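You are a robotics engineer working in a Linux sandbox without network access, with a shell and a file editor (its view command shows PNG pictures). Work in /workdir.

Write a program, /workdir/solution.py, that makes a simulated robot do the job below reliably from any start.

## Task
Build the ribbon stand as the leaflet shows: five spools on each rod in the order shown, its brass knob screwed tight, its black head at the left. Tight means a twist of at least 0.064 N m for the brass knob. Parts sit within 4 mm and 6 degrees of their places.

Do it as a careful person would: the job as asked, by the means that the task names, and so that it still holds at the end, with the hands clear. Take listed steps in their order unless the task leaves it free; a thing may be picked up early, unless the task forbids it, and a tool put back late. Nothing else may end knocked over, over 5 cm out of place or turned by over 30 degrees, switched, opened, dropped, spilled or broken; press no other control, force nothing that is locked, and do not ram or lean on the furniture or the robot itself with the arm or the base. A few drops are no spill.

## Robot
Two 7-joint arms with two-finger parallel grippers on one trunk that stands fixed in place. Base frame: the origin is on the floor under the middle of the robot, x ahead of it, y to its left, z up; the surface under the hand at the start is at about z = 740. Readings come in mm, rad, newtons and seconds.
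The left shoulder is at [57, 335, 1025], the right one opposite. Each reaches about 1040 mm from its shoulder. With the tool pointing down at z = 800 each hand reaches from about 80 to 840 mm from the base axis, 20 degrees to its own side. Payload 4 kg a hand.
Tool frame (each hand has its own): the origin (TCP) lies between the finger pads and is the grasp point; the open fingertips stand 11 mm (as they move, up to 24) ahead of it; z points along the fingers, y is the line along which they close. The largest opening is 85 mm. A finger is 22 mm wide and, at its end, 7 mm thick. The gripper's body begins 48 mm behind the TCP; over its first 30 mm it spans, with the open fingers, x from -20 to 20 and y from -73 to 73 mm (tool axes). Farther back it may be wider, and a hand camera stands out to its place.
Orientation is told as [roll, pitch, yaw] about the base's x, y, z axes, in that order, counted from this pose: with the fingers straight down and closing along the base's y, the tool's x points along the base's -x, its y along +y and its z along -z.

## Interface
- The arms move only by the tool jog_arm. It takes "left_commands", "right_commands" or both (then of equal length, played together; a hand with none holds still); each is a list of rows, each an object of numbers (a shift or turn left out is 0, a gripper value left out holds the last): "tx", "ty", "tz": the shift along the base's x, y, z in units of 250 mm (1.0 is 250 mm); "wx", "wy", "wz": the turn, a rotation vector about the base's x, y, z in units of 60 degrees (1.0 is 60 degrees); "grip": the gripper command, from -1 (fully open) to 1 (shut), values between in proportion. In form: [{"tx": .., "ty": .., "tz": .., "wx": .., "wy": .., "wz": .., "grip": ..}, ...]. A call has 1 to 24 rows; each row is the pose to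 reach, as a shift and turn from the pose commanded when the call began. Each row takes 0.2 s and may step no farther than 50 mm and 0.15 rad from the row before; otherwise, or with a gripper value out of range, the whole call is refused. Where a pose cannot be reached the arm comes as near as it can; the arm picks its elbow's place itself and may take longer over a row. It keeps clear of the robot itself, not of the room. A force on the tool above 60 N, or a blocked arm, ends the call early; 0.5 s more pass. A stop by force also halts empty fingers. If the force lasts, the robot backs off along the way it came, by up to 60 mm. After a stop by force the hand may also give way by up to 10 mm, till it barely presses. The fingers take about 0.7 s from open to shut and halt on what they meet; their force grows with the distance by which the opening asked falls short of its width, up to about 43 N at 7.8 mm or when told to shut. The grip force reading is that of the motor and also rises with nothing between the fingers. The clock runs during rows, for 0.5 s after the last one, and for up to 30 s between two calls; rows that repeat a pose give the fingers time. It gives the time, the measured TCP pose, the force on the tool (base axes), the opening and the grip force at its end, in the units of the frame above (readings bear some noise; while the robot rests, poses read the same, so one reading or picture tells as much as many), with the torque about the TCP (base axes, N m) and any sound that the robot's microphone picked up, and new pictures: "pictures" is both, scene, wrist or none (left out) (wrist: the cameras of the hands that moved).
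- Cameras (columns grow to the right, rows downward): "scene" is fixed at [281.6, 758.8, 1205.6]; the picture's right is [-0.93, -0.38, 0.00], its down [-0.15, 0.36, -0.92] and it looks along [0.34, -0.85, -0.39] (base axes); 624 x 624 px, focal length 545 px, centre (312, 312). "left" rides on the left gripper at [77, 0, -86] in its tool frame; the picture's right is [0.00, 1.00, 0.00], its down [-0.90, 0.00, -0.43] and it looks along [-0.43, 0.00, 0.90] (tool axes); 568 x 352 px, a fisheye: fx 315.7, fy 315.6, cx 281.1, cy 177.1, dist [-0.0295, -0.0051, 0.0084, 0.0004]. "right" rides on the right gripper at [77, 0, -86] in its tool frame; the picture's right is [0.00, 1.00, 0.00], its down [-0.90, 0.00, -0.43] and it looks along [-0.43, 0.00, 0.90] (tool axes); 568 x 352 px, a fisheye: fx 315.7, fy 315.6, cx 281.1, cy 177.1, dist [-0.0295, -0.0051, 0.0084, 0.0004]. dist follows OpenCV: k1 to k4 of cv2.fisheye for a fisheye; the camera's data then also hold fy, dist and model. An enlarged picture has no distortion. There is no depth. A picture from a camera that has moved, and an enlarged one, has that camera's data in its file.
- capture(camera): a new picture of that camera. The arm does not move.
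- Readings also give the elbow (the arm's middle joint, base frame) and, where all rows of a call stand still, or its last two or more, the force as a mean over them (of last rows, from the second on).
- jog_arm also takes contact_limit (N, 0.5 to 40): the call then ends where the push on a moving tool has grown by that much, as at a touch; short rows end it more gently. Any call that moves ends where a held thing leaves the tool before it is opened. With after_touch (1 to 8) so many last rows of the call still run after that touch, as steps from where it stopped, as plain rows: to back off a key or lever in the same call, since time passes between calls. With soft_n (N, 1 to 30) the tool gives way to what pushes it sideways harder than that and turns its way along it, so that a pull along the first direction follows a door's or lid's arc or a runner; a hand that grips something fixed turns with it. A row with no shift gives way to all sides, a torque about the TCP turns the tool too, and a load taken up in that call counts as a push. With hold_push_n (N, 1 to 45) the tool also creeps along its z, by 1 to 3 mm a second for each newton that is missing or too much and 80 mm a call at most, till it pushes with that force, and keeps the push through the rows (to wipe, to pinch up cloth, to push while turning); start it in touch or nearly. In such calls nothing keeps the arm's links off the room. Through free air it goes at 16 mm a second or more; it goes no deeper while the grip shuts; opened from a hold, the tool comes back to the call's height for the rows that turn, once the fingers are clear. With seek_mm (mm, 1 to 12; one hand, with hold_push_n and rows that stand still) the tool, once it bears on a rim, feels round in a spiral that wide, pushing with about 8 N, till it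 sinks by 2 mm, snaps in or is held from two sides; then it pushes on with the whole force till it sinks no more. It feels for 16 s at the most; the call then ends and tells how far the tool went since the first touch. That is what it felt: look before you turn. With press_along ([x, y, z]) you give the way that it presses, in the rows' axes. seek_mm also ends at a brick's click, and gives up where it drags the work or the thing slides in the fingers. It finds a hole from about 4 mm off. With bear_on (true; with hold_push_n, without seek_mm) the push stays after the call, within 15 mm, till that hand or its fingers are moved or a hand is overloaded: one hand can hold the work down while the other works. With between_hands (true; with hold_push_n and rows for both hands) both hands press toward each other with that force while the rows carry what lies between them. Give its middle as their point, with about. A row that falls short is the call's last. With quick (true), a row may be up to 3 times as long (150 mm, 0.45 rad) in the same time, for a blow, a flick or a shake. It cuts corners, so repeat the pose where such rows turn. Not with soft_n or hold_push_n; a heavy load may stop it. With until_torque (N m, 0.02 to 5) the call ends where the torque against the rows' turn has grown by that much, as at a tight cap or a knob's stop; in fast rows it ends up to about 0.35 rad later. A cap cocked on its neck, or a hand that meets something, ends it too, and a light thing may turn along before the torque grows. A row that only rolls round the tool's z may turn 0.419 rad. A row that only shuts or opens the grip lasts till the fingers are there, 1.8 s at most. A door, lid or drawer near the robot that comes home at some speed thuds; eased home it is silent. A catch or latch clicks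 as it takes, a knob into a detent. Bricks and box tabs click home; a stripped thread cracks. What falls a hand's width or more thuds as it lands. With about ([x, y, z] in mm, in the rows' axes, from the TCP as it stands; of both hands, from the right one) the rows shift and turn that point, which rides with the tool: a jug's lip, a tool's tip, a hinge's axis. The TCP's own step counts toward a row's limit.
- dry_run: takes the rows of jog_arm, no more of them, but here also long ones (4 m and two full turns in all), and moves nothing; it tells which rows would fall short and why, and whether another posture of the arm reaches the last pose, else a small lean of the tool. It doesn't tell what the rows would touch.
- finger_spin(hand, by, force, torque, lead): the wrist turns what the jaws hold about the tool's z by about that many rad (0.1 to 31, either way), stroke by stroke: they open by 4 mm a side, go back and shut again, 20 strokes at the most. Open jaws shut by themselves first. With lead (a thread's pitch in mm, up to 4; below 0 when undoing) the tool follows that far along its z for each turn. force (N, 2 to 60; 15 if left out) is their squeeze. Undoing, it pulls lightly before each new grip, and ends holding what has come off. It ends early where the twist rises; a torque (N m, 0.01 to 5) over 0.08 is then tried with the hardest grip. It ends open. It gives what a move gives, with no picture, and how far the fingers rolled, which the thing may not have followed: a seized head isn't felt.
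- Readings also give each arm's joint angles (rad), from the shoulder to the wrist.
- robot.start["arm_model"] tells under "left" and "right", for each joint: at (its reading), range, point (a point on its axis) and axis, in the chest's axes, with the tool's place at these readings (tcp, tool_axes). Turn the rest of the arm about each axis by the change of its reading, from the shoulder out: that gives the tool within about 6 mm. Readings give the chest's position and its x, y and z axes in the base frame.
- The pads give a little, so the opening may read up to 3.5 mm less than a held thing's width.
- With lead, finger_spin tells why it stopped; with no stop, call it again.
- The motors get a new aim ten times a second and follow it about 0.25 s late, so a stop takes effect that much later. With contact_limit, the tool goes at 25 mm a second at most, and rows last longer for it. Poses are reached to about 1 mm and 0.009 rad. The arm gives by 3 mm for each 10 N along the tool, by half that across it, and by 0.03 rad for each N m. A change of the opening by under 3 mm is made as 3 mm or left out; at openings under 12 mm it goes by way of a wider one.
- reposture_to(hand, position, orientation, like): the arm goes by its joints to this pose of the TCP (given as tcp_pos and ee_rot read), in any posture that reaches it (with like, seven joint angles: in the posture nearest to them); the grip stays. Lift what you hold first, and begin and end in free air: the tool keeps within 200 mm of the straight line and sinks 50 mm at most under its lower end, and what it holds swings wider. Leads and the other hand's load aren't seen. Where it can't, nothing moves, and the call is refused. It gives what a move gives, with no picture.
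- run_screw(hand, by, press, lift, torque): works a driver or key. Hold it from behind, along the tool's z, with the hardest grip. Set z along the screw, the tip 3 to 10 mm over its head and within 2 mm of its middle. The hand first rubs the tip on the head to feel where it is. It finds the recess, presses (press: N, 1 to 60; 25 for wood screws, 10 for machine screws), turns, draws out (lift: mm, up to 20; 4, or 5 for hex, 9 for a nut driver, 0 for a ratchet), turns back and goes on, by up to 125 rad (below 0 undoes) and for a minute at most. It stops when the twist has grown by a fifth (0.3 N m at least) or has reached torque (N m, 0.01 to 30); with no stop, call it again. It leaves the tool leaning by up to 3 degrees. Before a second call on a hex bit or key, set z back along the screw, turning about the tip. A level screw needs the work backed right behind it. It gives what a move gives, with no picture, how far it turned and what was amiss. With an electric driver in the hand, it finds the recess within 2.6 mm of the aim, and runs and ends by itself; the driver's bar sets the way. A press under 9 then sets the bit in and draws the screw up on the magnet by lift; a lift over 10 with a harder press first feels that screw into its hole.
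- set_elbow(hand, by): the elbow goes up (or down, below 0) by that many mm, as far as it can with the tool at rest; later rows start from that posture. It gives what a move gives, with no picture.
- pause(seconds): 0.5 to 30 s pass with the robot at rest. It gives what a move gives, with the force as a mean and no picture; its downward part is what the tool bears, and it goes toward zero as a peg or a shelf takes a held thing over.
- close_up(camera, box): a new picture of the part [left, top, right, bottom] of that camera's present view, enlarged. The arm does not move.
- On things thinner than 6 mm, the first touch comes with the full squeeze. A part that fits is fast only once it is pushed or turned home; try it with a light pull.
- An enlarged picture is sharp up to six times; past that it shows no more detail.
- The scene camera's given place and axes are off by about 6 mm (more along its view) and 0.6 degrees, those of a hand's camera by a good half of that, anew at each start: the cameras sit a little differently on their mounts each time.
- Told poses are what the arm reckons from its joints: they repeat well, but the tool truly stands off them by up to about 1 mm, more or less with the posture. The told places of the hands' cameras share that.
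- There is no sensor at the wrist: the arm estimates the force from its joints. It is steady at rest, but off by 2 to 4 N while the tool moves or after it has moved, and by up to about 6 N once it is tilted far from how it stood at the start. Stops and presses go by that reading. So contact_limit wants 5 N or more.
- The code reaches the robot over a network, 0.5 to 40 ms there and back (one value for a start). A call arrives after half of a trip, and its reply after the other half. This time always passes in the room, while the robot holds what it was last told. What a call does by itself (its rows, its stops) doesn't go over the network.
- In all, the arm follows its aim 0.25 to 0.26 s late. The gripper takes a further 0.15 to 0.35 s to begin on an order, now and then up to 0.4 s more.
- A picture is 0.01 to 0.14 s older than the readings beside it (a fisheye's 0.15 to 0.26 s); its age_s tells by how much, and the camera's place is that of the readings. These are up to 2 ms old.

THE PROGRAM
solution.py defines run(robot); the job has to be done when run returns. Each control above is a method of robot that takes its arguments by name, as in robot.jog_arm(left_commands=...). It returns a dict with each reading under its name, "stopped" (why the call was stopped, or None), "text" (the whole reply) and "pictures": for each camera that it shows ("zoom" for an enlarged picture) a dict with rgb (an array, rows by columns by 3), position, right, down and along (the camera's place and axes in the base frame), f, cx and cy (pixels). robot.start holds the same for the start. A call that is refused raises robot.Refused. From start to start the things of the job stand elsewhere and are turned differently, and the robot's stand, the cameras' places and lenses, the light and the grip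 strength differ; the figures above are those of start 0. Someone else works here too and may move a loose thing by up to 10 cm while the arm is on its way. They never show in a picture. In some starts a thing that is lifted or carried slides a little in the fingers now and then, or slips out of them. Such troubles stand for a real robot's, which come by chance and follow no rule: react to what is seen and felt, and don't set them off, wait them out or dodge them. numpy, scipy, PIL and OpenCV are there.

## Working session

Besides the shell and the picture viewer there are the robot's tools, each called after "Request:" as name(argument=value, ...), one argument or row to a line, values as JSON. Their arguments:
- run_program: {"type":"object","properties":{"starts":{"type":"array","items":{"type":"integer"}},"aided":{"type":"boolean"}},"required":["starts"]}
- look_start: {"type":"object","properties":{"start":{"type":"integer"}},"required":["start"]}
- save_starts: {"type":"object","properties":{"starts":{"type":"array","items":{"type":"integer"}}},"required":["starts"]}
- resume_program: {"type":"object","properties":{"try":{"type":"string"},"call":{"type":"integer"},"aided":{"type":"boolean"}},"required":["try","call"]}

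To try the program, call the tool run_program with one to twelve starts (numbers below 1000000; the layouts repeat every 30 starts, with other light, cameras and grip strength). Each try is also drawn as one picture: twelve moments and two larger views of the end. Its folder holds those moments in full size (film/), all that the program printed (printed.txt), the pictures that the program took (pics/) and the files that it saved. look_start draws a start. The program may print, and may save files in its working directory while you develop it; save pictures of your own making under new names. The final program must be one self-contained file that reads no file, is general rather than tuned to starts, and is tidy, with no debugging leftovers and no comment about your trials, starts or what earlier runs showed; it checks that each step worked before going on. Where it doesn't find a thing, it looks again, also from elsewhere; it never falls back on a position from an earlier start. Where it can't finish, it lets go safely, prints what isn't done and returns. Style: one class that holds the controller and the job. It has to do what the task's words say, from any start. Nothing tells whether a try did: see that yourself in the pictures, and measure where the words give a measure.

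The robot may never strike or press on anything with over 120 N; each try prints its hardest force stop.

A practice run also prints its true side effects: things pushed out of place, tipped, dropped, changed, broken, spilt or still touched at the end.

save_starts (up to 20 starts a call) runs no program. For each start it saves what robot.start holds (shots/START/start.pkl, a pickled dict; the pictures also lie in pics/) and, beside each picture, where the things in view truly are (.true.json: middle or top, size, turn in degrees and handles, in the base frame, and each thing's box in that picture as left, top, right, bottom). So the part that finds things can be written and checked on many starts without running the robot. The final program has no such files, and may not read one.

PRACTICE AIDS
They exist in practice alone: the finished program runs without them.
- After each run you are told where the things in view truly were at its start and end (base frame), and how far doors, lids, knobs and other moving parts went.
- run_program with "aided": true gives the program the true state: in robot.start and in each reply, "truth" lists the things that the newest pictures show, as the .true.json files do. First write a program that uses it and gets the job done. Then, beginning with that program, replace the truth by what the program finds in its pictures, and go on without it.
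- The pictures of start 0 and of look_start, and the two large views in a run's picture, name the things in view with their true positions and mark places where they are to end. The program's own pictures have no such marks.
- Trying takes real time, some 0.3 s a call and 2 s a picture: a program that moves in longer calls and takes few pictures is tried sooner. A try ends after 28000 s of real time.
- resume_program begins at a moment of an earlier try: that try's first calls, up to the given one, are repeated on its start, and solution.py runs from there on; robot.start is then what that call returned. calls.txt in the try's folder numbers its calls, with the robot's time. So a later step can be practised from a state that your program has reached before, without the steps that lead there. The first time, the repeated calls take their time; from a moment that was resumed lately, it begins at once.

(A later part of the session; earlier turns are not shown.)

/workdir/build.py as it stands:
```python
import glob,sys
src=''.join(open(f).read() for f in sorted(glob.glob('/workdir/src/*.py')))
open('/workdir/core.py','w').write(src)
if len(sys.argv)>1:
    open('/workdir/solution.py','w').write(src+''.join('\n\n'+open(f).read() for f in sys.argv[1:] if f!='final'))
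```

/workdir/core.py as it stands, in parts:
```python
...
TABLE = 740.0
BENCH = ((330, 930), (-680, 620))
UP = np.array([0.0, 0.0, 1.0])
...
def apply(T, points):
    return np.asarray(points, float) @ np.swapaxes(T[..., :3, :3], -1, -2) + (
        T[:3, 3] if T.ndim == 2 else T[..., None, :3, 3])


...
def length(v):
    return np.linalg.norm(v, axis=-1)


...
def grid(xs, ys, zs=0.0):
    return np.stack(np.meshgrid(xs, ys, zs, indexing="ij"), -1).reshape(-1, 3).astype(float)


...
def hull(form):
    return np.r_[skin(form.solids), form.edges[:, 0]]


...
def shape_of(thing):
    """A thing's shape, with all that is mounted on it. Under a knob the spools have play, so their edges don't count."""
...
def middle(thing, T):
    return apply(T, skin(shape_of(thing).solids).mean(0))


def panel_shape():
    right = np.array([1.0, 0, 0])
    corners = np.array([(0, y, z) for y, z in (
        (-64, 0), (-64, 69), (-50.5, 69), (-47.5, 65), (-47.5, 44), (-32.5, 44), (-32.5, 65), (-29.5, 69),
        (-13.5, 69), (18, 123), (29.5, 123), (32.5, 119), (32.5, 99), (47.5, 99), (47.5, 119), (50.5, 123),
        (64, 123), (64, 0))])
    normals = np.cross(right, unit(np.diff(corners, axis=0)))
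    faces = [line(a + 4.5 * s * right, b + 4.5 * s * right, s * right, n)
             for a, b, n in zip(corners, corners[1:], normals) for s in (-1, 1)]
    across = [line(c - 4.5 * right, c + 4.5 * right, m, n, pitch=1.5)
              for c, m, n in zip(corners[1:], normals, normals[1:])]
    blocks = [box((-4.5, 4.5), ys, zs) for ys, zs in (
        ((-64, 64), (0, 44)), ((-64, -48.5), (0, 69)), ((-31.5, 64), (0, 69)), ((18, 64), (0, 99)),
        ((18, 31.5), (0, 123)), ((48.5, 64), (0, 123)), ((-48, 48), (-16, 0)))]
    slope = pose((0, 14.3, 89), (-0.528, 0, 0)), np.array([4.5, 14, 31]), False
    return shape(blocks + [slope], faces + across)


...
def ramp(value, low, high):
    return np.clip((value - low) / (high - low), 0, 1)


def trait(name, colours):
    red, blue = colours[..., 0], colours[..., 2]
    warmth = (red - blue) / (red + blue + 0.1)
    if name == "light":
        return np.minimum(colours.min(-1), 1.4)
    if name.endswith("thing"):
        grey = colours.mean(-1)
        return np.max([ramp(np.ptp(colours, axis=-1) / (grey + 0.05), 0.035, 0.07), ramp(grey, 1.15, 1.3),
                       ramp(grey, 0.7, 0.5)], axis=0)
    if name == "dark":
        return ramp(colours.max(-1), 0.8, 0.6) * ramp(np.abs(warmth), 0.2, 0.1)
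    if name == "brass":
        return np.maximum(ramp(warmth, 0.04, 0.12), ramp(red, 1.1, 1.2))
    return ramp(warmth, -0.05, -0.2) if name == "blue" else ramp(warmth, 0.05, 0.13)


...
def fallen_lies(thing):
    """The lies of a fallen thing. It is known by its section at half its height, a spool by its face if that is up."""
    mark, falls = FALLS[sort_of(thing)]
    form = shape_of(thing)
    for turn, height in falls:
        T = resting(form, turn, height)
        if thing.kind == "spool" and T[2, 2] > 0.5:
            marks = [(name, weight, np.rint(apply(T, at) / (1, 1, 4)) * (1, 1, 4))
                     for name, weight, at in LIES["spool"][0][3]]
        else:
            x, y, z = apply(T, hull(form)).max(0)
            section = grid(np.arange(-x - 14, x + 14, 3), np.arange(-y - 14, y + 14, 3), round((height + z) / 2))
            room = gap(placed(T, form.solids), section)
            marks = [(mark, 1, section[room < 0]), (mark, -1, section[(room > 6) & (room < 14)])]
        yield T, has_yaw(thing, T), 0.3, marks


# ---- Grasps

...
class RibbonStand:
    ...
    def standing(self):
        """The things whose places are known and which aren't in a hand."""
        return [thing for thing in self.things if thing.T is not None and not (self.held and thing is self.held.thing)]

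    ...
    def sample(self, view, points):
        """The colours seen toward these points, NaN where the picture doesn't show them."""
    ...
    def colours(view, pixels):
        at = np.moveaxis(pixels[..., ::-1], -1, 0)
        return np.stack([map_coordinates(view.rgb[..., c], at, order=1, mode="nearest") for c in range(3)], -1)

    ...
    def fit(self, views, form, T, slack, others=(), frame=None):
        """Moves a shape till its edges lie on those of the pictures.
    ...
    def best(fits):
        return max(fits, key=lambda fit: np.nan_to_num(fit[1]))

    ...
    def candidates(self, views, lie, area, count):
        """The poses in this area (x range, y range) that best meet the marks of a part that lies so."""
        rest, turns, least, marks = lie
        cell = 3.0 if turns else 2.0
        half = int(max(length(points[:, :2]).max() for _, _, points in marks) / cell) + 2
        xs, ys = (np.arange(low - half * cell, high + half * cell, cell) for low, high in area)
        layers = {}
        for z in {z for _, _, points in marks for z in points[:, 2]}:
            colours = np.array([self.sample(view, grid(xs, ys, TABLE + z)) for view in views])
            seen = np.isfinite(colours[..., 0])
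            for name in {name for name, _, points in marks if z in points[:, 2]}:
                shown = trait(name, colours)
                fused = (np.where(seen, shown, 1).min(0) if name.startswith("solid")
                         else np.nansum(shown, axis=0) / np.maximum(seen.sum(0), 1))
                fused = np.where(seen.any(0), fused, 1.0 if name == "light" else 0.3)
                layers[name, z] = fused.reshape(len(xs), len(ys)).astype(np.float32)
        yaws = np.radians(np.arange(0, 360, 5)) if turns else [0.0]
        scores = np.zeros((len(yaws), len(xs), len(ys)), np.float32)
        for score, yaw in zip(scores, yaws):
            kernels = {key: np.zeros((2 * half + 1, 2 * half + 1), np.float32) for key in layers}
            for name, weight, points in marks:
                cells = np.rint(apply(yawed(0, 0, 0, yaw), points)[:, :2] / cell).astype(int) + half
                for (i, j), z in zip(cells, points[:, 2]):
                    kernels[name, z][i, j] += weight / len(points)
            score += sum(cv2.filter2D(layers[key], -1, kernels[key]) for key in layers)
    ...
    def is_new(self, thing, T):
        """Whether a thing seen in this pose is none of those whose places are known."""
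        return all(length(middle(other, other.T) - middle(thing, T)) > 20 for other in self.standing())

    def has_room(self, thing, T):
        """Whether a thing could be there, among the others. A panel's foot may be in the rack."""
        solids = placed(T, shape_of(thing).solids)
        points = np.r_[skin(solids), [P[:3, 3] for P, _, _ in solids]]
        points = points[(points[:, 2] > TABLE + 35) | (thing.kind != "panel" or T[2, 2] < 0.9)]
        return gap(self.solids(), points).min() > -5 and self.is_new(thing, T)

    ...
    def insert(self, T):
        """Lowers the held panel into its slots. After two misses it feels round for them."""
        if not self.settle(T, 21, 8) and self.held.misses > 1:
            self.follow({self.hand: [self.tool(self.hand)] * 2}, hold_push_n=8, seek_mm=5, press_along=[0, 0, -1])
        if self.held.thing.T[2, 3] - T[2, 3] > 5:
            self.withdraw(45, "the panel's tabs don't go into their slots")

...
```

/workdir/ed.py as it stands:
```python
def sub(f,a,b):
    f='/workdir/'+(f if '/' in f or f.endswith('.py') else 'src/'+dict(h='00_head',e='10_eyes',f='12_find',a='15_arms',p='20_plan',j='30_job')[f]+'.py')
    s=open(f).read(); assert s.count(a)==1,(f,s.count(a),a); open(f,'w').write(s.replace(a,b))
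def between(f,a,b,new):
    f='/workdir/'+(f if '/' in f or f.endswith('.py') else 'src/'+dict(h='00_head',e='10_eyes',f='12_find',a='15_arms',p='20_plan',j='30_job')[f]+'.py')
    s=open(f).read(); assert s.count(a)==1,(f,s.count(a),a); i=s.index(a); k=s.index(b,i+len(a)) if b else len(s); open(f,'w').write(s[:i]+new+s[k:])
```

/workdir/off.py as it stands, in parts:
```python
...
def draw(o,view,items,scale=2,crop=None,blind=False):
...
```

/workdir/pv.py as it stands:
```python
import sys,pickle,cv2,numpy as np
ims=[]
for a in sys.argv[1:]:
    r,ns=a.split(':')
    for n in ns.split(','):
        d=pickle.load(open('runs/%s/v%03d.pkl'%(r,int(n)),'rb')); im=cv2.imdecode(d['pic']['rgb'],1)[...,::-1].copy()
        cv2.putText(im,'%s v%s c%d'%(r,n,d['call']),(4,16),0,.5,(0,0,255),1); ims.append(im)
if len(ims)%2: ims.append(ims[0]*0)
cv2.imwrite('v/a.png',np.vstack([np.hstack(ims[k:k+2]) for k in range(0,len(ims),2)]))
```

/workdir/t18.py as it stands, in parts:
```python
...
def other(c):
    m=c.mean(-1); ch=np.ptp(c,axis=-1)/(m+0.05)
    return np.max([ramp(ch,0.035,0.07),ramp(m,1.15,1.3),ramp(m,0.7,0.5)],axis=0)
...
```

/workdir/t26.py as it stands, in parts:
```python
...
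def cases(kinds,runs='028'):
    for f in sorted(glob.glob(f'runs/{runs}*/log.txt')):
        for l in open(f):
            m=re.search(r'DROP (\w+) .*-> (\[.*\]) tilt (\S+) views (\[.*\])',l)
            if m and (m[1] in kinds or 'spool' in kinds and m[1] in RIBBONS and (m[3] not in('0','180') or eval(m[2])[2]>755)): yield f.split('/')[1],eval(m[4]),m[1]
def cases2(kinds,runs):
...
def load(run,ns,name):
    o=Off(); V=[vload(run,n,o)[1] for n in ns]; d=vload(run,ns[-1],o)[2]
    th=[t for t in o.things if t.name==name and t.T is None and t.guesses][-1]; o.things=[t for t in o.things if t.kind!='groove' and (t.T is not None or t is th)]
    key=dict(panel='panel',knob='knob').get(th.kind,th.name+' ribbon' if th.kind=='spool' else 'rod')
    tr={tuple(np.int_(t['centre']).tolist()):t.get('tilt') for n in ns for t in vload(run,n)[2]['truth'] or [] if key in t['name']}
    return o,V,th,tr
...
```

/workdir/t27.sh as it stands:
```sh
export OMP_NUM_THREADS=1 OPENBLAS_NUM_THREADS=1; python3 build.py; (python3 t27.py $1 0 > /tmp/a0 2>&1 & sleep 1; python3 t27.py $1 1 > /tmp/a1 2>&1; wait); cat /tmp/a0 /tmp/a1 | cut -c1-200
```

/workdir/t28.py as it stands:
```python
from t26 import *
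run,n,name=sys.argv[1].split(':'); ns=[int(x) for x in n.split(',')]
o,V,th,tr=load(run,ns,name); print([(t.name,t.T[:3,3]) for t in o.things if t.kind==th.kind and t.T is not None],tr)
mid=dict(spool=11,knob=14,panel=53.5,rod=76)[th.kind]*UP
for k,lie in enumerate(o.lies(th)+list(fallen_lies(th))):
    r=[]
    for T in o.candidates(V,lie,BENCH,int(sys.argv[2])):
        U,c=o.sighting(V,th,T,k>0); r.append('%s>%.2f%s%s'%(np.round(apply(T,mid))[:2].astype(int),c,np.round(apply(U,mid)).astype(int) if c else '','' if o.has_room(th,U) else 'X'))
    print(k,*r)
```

View /workdir/v/a.png

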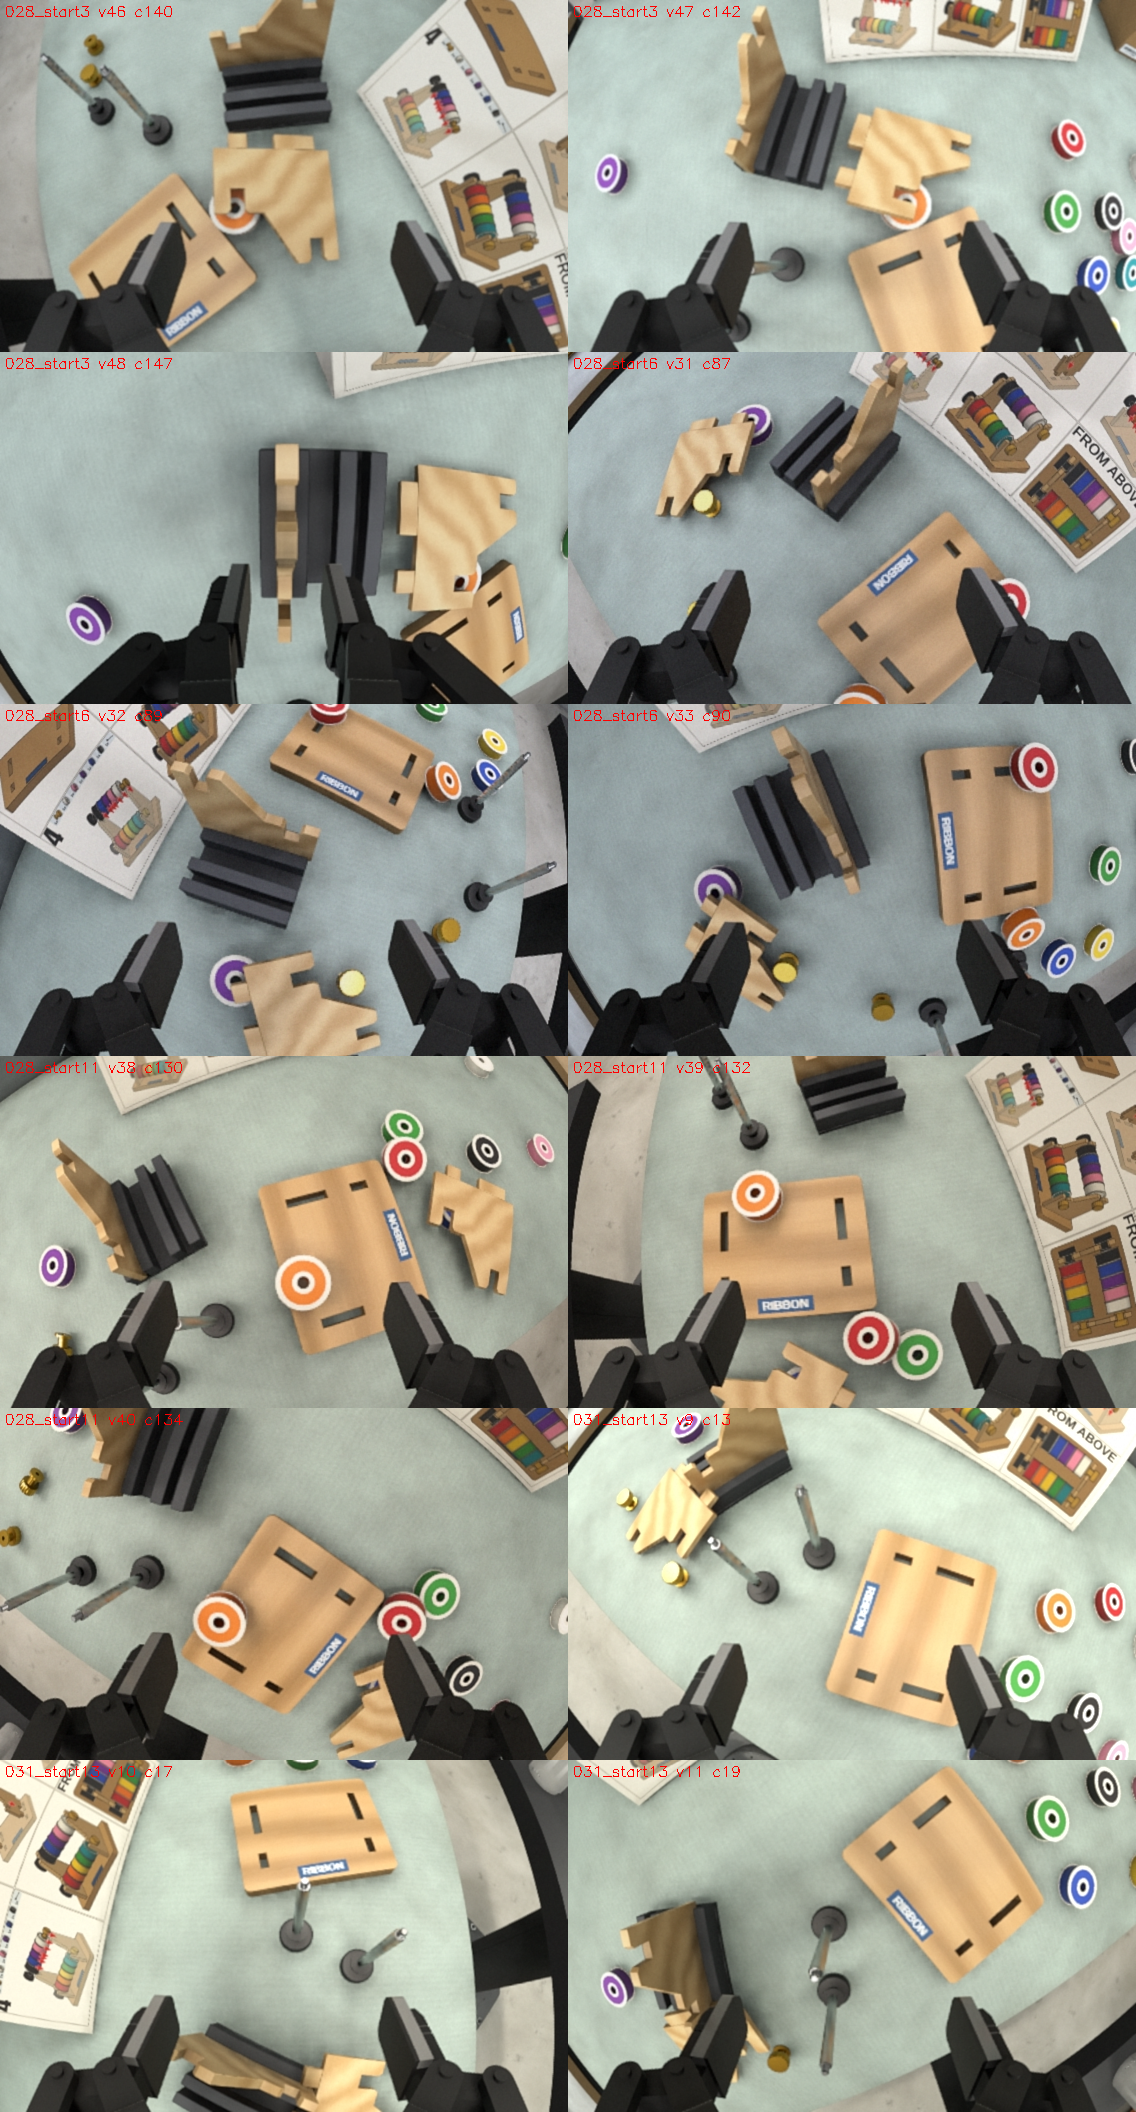

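```bash
cd /workdir && for c in 028_start3:46,47,48 028_start6:31,32,33 028_start11:38,39,40 031_start9:16,17,18; do echo $c; python3 t28.py $c:panel 6 | cut -c1-260; done
```

```text
028_start3:46,47,48
028_start6:31,32,33
[('panel', array([723.79, 166.83, 762.  ]))] {(612, 320, 760): 90, (725, 167, 815): 0}
0 [723 169]>0.96[725 167 816]X [708 196]>0.00X [690 169]>0.00 [834 -92]>0.00X [759 172]>0.00X [861  25]>0.00X
1 [612 328]>0.00X [600 358]>0.00 [579 346]>0.00 [591 316]>0.00 [639 352]>0.00X [633 316]>0.00X
2 [609 322]>0.00 [621 301]>0.00 [597 343]>0.00 [708 -11]>0.00X [564  16]>0.00X [597 298]>0.00X
3 [618 322]>0.00X [597 334]>0.00X [600 358]>0.00 [636 358]>0.00X [576 355]>0.00 [594 310]>0.00X
4 [624 307]>0.00 [594 334]>0.00 [618 346]>0.00 [708 -11]>0.00X [573  19]>0.00X [600 304]>0.00
5 [711 172]>0.00X [735 175]>0.00X [858  34]>0.00X [798 -65]>0.00X [762 175]>0.00X [ 825 -104]>0.00X
6 [690 166]>0.00 [ 846 -119]>0.00X [732 175]>0.00 [759 175]>0.00X [ 816 -101]>0.00X [573 586]>0.00
7 [735 175]>0.00X [711 172]>0.00X [858  34]>0.00X [ 825 -107]>0.50[ 825 -109  804]X [762 175]>0.00X [801 -35]>0.00
028_start11:38,39,40
[('panel', array([708.29, 232.99, 762.  ]))] {(707, 233, 815): 0, (571, -158, 766): 90}
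0 [684 208]>0.00 [708 220]>0.00X [720 196]>0.00 [699 181]>0.00 [741 184]>0.00 [672 169]>0.00
1 [ 543 -209]>0.00X [ 597 -200]>0.00X [ 585 -176]>0.00X [ 549 -158]>0.00X [ 522 -197]>0.00X [ 561 -227]>0.00X
2 [ 570 -161]>0.00 [ 549 -197]>0.00X [ 594 -188]>0.00X [666  -5]>0.00X [540   4]>0.00X [ 549 -149]>0.00
3 [ 546 -212]>0.00X [ 597 -200]>0.00X [ 585 -176]>0.00X [ 525 -200]>0.00X [ 567 -224]>0.00X [ 567 -158]>0.00X
4 [ 570 -161]>0.77[ 570 -160  765]X [ 552 -200]>0.00X [666   4]>0.00 [ 531 -188]>0.00 [540  -2]>0.00X [ 594 -179]>0.00
5 [822 286]>0.00X [546 -11]>0.00X [909 160]>0.00X [ 543 -176]>0.00X [717 223]>0.00X [927  52]>0.00X
6 [792 265]>0.00 [552  22]>0.00 [927 163]>0.00X [906 103]>0.00X [678 217]>0.00 [ 519 -149]>0.00
7 [ 519 -155]>0.00X [927 166]>0.00X [549  19]>0.00X [690 223]>0.00X [903 157]>0.00X [795 265]>0.00
031_start9:16,17,18
[] {(520, 70, 762): 90, (465, 26, 810): 0}
0 [ 777 -179]>0.00X [ 810 -191]>0.57[ 808 -191  816]X [801  10]>0.00X [582 226]>0.00 [573 181]>0.00 [ 798 -158]>0.55[ 802 -152  816]X
1 [435  19]>0.00X [561  91]>0.00X [510 109]>0.00X [534  97]>0.00X [441  88]>0.00X [468 103]>0.00X
2 [456  19]>0.00 [597   7]>0.00 [546 100]>0.00 [462  82]>0.00X [480  34]>0.00 [444  -2]>0.00
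3 [435  19]>0.00X [564  91]>0.00X [513 100]>0.00X [432  -5]>0.00X [537 103]>0.00X [438  61]>0.00X
4 [450  22]>0.00 [597  10]>0.00X [477  85]>0.00 [447  -2]>0.00 [558  94]>0.00 [534 103]>0.00X
5 [771  19]>0.00X [ 780 -188]>0.00X [906 118]>0.00 [ 804 -197]>0.00X [ 756 -182]>0.00X [ 852 -215]>0.00X
6 [ 804 -194]>0.00X [ 759 -182]>0.00X [903 142]>0.00X [765  19]>0.00X [909  76]>0.00X [903 -83]>0.00X
7 [ 771 -188]>0.54[ 771 -185  805]X [774  16]>0.00X [ 804 -197]>0.49[ 803 -197  809]X [915 172]>0.00 [918  73]>0.00X [906 115]>0.00XTraceback (most recent call last):
  File "/workdir/t28.py", line 3, in <module>
    o,V,th,tr=load(run,ns,name); print([(t.name,t.T[:3,3]) for t in o.things if t.kind==th.kind and t.T is not None],tr)
              ~~~~^^^^^^^^^^^^^
  File "/workdir/t26.py", line 20, in load
    th=[t for t in o.things if t.name==name and t.T is None and t.guesses][-1]; o.things=[t for t in o.things if t.kind!='groove' and (t.T is not None or t is th)]
       ~~~~~~~~~~~~~~~~~~~~~~~~~~~~~~~~~~~~~~~~~~~~~~~~~~~~~~~~~~~~~~~~~~~^^^^
IndexError: list index out of range
```

```bash
cd /workdir && python3 pv.py 031_start19:11,12,13 031_start9:16,17,18 028_start14:38,39
```

```text
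(no output)
```

View /workdir/v/a.png

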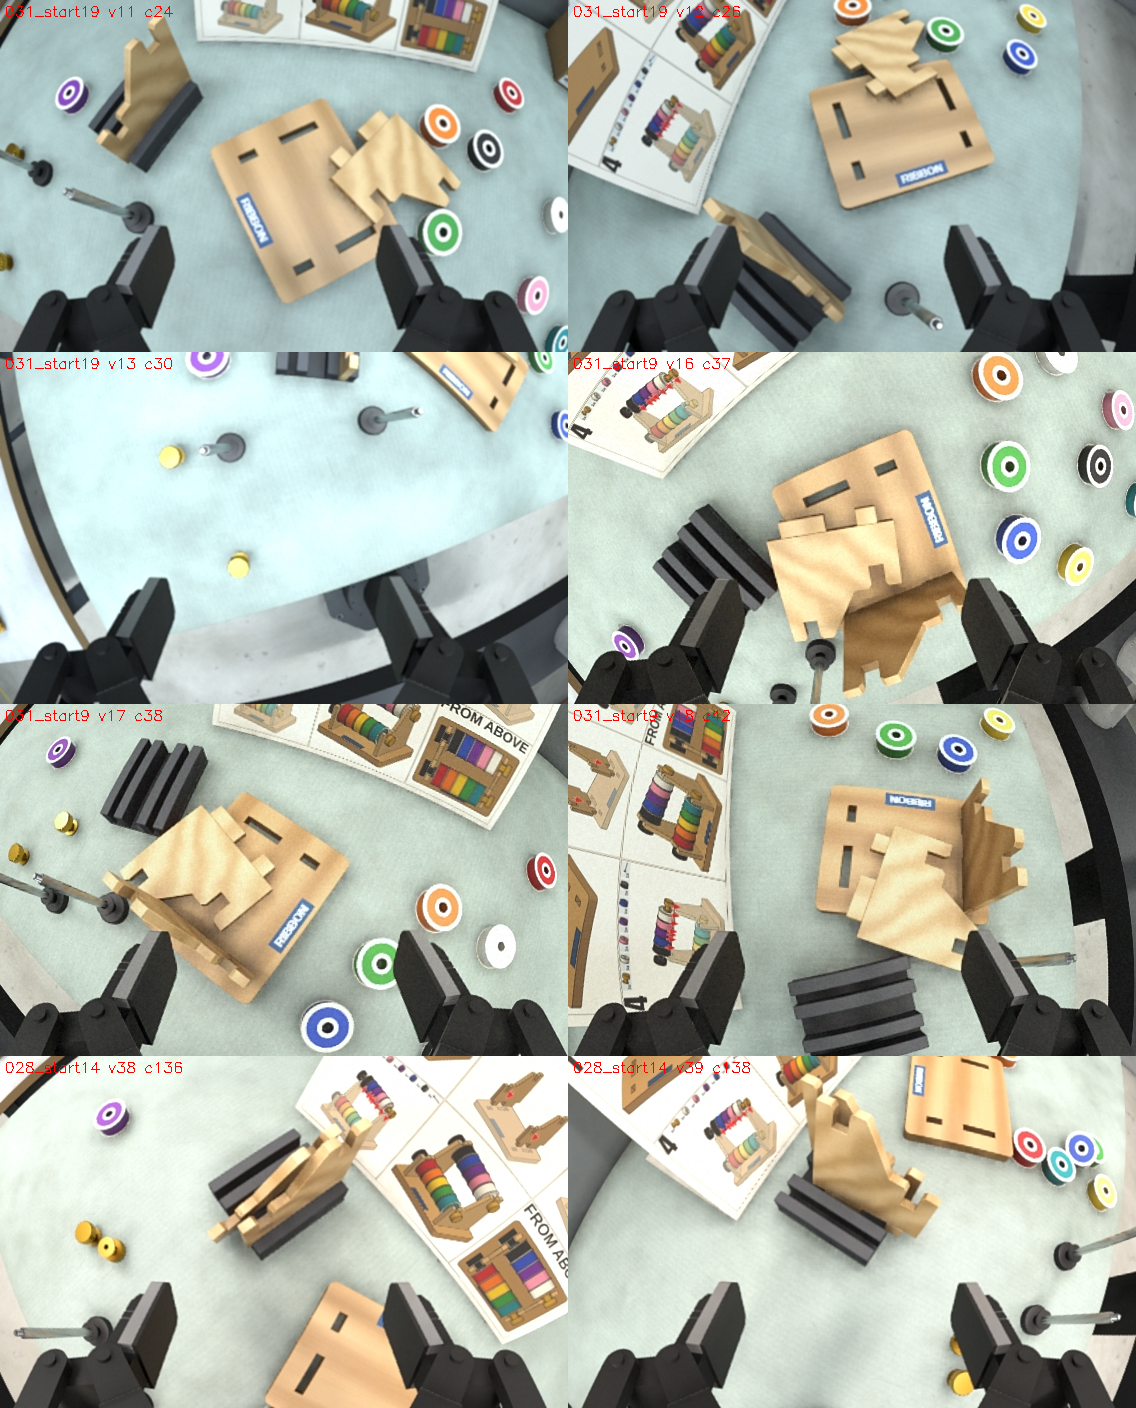

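```bash
cd /workdir && cp -r src src_v6 && cat > /tmp/e.py <<'EOF'
import sys; sys.path.insert(0,'/workdir')
from ed import *
sub('f','''        return all(length(middle(other, other.T) - middle(thing, T)) > 20 for other in self.standing())
''','''        return all(length(middle(other, other.T) - middle(thing, T)) > 20 for other in self.standing()
                   if (other.kind == "panel") == (thing.kind == "panel"))
''')
sub('f','''            colours = np.array([self.sample(view, grid(xs, ys, TABLE + z)) for view in views])
            seen = np.isfinite(colours[..., 0])
            for name in {name for name, _, points in marks if z in points[:, 2]}:
                shown = trait(name, colours)
''','''            colours = np.array([self.sample(view, grid(xs, ys, TABLE + z).reshape(len(xs), -1, 3)) for view in views])
            for name in {name for name, _, points in marks if z in points[:, 2]}:
                shown = trait(name, colours)
                seen = np.isfinite(shown)
''')
sub('f','''                fused = np.where(seen.any(0), fused, 1.0 if name == "light" else 0.3)
                layers[name, z] = fused.reshape(len(xs), len(ys)).astype(np.float32)
''','''                layers[name, z] = np.where(seen.any(0), fused, 1.0 if name == "light" else 0.3).astype(np.float32)
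''')
sub('h','''    red, blue = colours[..., 0], colours[..., 2]
''','''    """How much of a trait each cell shows, in pictures that have been laid flat on a level grid."""
    red, blue = colours[..., 0], colours[..., 2]
''')
sub('h','''    if name.endswith("thing"):''','''    if name == "edge":
        return ramp(length(np.concatenate(np.gradient(colours, axis=(1, 2)), -1)), 0.05, 0.12)
    if name.endswith("thing"):''')
sub('h','''            marks = [(mark, 1, section[room < 0]), (mark, -1, section[(room > 6) & (room < 14)])]
''','''            marks = [(mark, 1, section[room < 0]), (mark, -1, section[(room > 6) & (room < 14)])]
            if thing.kind == "panel" and z - height < 20:
                marks = [(mark, 0.6, section[room < 0]), (mark, -0.3, section[(room > 6) & (room < 14)]),
                         ("edge", 1, section[np.abs(room) < 1.6]), ("edge", -1, section[room < -4])]
''')
sub('h','''((18, 31.5), (0, 123)), ((48.5, 64), (0, 123)), ((-48, 48), (-16, 0)))]''','''((18, 31.5), (0, 123)), ((48.5, 64), (0, 123)), ((-48, -28), (-16, 0)), ((2, 48), (-16, 0)))]''')
EOF
python3 /tmp/e.py; (time bash t27.sh panel) 2>&1 | tail -30
```

```text
8_start0 31 panel {(685, 184, 815): 0, (671, 126, 815): 0} => ([671, 126, 816], 0) 0.95* t 2
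8_start14 38 panel {(713, 224, 814): 13, (736, 204, 816): 2} => None  t 9
8_start3 46 panel {(772, 172, 815): 0, (720, 13, 762): 90} => None  t 8
8_start5 36 panel {(777, 251, 815): 0, (855, 169, 804): 90} => ([854, 166, 804], 91) 0.73* t 8
8_start6 31 panel {(612, 320, 760): 90, (725, 167, 815): 0} => None  t 10
1_start0 26 panel {(652, -208, 744): 90, (756, 23, 810): 0} => ([653, -208, 746], 89) 0.88* 0.68! t 9
1_start13 19 panel {(568, 242, 764): 103, (682, 181, 815): 0} => ([682, 181, 815], 0) 0.94* 0.93 t 2
1_start16 29 panel {(738, 154, 815): 0, (590, 99, 759): 94} => ([738, 155, 816], 0) 0.93* t 2
1_start19 26 panel {(710, -209, 758): 93, (732, 78, 815): 0} => ([732, 78, 816], 0) 0.93* t 2
1_start5 9 panel {(765, 250, 815): 0, (782, 191, 815): 0} => ([766, 251, 816], 0) 0.78* 0.74 t 10
1_start6 25 panel {(722, 227, 815): 0, (694, -5, 810): 0} => ([722, 227, 816], 0) 0.93* t 2
8_start11 38 panel {(707, 233, 815): 0, (571, -158, 766): 90} => ([570, -160, 765], 90) 0.77* t 8
8_start19 36 panel {(800, -23, 759): 87, (727, 79, 815): 0} => ([801, -23, 761], 89) 0.76* t 9
8_start3 49 panel {(608, 234, 766): 86, (720, 13, 762): 90} => ([608, 234, 760], 85) 0.51* t 9
8_start5 41 panel {(764, 5, 757): 94, (905, 155, 785): 90} => ([765, 5, 756], 94) 0.83* 0.56 t 9
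8_start8 37 panel {(588, 161, 804): 90, (746, 55, 815): 0} => ([591, 161, 804], 90) 0.58* 0.51! t 9
1_start13 9 panel {(568, 242, 764): 103, (675, 184, 815): 0} => ([566, 245, 765], 95) 0.51* t 9
1_start16 11 panel {(744, 151, 815): 0, (587, 25, 759): 93} => ([586, 26, 760], 92) 0.85* t 9
1_start19 11 panel {(710, -209, 758): 93, (727, 79, 815): 0} => None  t 8
1_start2 10 panel {(752, 270, 815): 0, (710, 98, 762): 90} => ([711, 99, 762], 90) 0.77* t 9
1_start5 16 panel {(563, -6, 810): 0, (638, 58, 762): 90} => ([639, 57, 763], 89) 0.86* 0.58! t 9
1_start9 16 panel {(520, 70, 762): 90, (465, 26, 810): 0} => ([521, 69, 763], 90) 0.77* t 9

real	1m38.530s
user	2m40.442s
sys	0m1.233s
```

```bash
cd /workdir && python3 - <<'EOF'
from t26 import *
C=list(cases(['panel']))+[c for r in ('025','027','03') for c in cases2(['panel'],r)]
print(C)
EOF
for c in 028_start6:31,32,33 031_start19:11,12; do echo $c; python3 t28.py $c:panel 6 | cut -c1-260; done
```

```text
[('028_start0', [31, 32], 'panel'), ('028_start11', [38, 39, 40], 'panel'), ('028_start14', [38, 39, 40], 'panel'), ('028_start19', [36, 37, 38], 'panel'), ('028_start3', [46, 47], 'panel'), ('028_start3', [49, 50, 51], 'panel'), ('028_start5', [36, 37], 'panel'), ('028_start5', [41, 42, 43], 'panel'), ('028_start6', [31, 32, 33], 'panel'), ('028_start8', [37, 38, 39], 'panel'), ('031_start0', [26, 27], 'panel'), ('031_start13', [9, 10, 11], 'panel'), ('031_start13', [19, 20, 21], 'panel'), ('031_start16', [11, 12, 13], 'panel'), ('031_start16', [29, 30, 31], 'panel'), ('031_start19', [11, 12], 'panel'), ('031_start19', [26, 27], 'panel'), ('031_start2', [10, 11, 12], 'panel'), ('031_start5', [9, 10, 11], 'panel'), ('031_start5', [16, 17, 18], 'panel'), ('031_start6', [25, 26, 27], 'panel'), ('031_start9', [16, 17, 18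], 'panel')]
028_start6:31,32,33
[('panel', array([723.79, 166.83, 762.  ]))] {(612, 320, 760): 90, (725, 167, 815): 0}
0 [723 169]>0.96[725 167 816]X [708 196]>0.00X [690 169]>0.00 [834 -92]>0.00X [759 172]>0.00X [861  25]>0.00X
1 [612 325]>0.00X [597 355]>0.00 [ 912 -107]>0.00X [636 319]>0.00X [639 358]>0.00X [915 -74]>0.00X
2 [672  -5]>0.00 [642  -2]>0.00X [618 310]>0.00 [615  -5]>0.00 [645  22]>0.00X [666  34]>0.00
3 [618 322]>0.00X [606 364]>0.00 [594 325]>0.00X [630 361]>0.00X [ 924 -125]>0.00X [651 331]>0.00X
4 [618   4]>0.00 [645   4]>0.00X [678  -5]>0.00X [660  25]>0.00X [624 307]>0.00 [606  25]>0.00X
5 [711 172]>0.00X [594 319]>0.00 [855 106]>0.00X [858  34]>0.00X [735 175]>0.00X [570  34]>0.00X
6 [690 166]>0.00 [ 846 -119]>0.00X [732 175]>0.00 [759 175]>0.00X [ 816 -101]>0.00X [573 586]>0.00
7 [729 175]>0.00X [606 325]>0.00 [858  31]>0.00X [864 100]>0.00X [ 825 -107]>0.00X [573  49]>0.00X
031_start19:11,12
[('panel', array([727.14,  78.84, 762.  ]))] {(710, -209, 758): 93, (727, 79, 815): 0}
0 [732  76]>0.94[727  79 816]X [708  79]>0.00 [741  52]>0.00 [771  64]>0.00X [ 900 -290]>0.00X [759 106]>0.00
1 [ 714 -218]>0.00X [ 753 -224]>0.00X [ 741 -203]>0.00X [ 750 -248]>0.00X [825 103]>0.00X [792 139]>0.00X
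2 [660 -77]>0.00 [ 684 -113]>0.00 [702 -77]>0.00 [639 -89]>0.00X [ 711 -206]>0.00X [ 651 -128]>0.00
3 [ 714 -215]>0.00X [ 762 -242]>0.00X [807 100]>0.00X [795 139]>0.00X [ 741 -230]>0.00X [831 112]>0.00X
4 [ 705 -203]>0.00 [645 -89]>0.00 [ 669 -107]>0.00 [ 651 -128]>0.00X [696 -92]>0.00 [669 -80]>0.00X
5 [ 918 -167]>0.00X [807  85]>0.00 [ 738 -197]>0.00 [909 -95]>0.00X [ 897 -152]>0.00X [708 -50]>0.00X
6 [696  91]>0.00 [726  73]>0.91[727  79 814]X [ 894 -155]>0.00X [ 921 -308]>0.00X [ 918 -101]>0.00X [ 891 -293]>0.00X
7 [ 906 -161]>0.00X [798  76]>0.00 [ 732 -209]>0.00 [723 -71]>0.00X [ 903 -302]>0.54[ 904 -299  806]X [705  82]>0.00X
```

```bash
cd /workdir && cat > t31.py <<'EOF'
from t26 import *
ims=[]
for run,ns,k,xy in (('028_start6',[31,32,33],3,(612,320)),('031_start19',[11,12],3,(710,-209)),('028_start3',[46,47],3,(720,13)),('028_start3',[49,50,51],3,(608,234)),('031_start13',[9,10,11],3,(568,242))):
    o,V,th,tr=load(run,ns,'panel'); form=shape_of(th); best=(0,None)
    for k,lie in enumerate(list(fallen_lies(th))[:4]):
        for T in o.candidates(V,lie,BENCH,6):
            if length(apply(T,53.5*UP)[:2]-xy)<15:
                r=[];U=T
                for it in range(4):
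                    U,sh=o.fit(V,form,U,(6,6,4,.15,.15,.2)); r.append('%.2f n%d z%d'%(sh,np.degrees(np.arccos(abs(U[2,0]))),apply(U,53.5*UP)[2]-740))
                    if sh>best[0]: best=sh,U,T
                print(run,k,np.round(apply(T,53.5*UP)),r,round(TABLE-apply(U,hull(form))[:,2].min()),o.has_room(th,U))
    ims.append(np.hstack([draw(o,V[0],[(form,best[2])],scale=1),draw(o,V[0],[(form,best[1])],scale=1),draw(o,V[1],[(form,best[1])],scale=1)]))
cv2.imwrite('v/a.png',np.vstack(ims))
EOF
python3 t31.py
```

```text
028_start6 0 [612. 325. 744.] ['0.51 n3 z2', '0.49 n3 z2', '0.49 n3 z1', '0.49 n3 z1'] 6 False
028_start6 1 [618. 310. 764.] ['0.38 n3 z29', '0.38 n3 z30', '0.37 n4 z30', '0.39 n6 z33'] -21 True
028_start6 2 [618. 322. 744.] ['0.38 n3 z7', '0.40 n5 z3', '0.42 n5 z4', '0.40 n5 z4'] 7 False
031_start19 0 [ 714. -218.  744.] ['0.31 n1 z4', '0.31 n2 z4', '0.31 n2 z4', '0.31 n2 z4'] 4 False
031_start19 1 [ 711. -206.  764.] ['0.36 n3 z23', '0.35 n4 z22', '0.36 n4 z22', '0.36 n4 z22'] -12 False
031_start19 2 [ 714. -215.  744.] ['0.65 n5 z6', '0.79 n7 z10', '0.85 n8 z14', '0.86 n9 z15'] 2 True
031_start19 3 [ 705. -203.  764.] ['0.47 n2 z22', '0.44 n2 z22', '0.44 n1 z21', '0.44 n1 z21'] -14 True
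028_start3 0 [726.   4. 744.] ['0.24 n0 z2', '0.26 n2 z1', '0.28 n4 z1', '0.27 n4 z1'] 9 True
028_start3 0 [714.  25. 744.] ['0.27 n2 z6', '0.25 n2 z6', '0.24 n2 z6', '0.24 n2 z6'] 1 False
028_start3 1 [717.  19. 764.] ['0.27 n3 z25', '0.32 n3 z25', '0.32 n1 z23', '0.27 n0 z22'] -17 False
028_start3 2 [720.  13. 744.] ['0.55 n4 z5', '0.54 n4 z6', '0.56 n4 z6', '0.58 n4 z7'] 5 False
028_start3 3 [717.  13. 764.] ['0.41 n5 z27', '0.48 n4 z26', '0.47 n3 z26', '0.46 n3 z26'] -17 False
028_start3 0 [606. 238. 744.] ['0.50 n2 z7', '0.49 n3 z9', '0.49 n4 z10', '0.48 n5 z12'] 1 True
028_start3 1 [606. 235. 764.] ['0.57 n7 z20', '0.74 n13 z21', '0.90 n16 z24', '0.89 n16 z24'] 1 True
028_start3 2 [606. 235. 744.] ['0.29 n4 z2', '0.31 n10 z4', '0.34 n9 z5', '0.34 n9 z5'] 9 True
028_start3 3 [606. 232. 764.] ['0.35 n2 z25', '0.34 n2 z25', '0.33 n3 z26', '0.33 n3 z26'] -17 True
031_start13 0 [576. 241. 744.] ['0.38 n6 z5', '0.44 n8 z5', '0.45 n8 z5', '0.45 n8 z5'] 7 False
031_start13 1 [564. 244. 764.] ['0.57 n4 z25', '0.65 n9 z24', '0.78 n13 z21', '0.79 n13 z21'] 2 True
031_start13 3 [567. 244. 764.] ['0.30 n2 z25', '0.30 n2 z25', '0.28 n3 z24', '0.29 n4 z23'] -15 False
```

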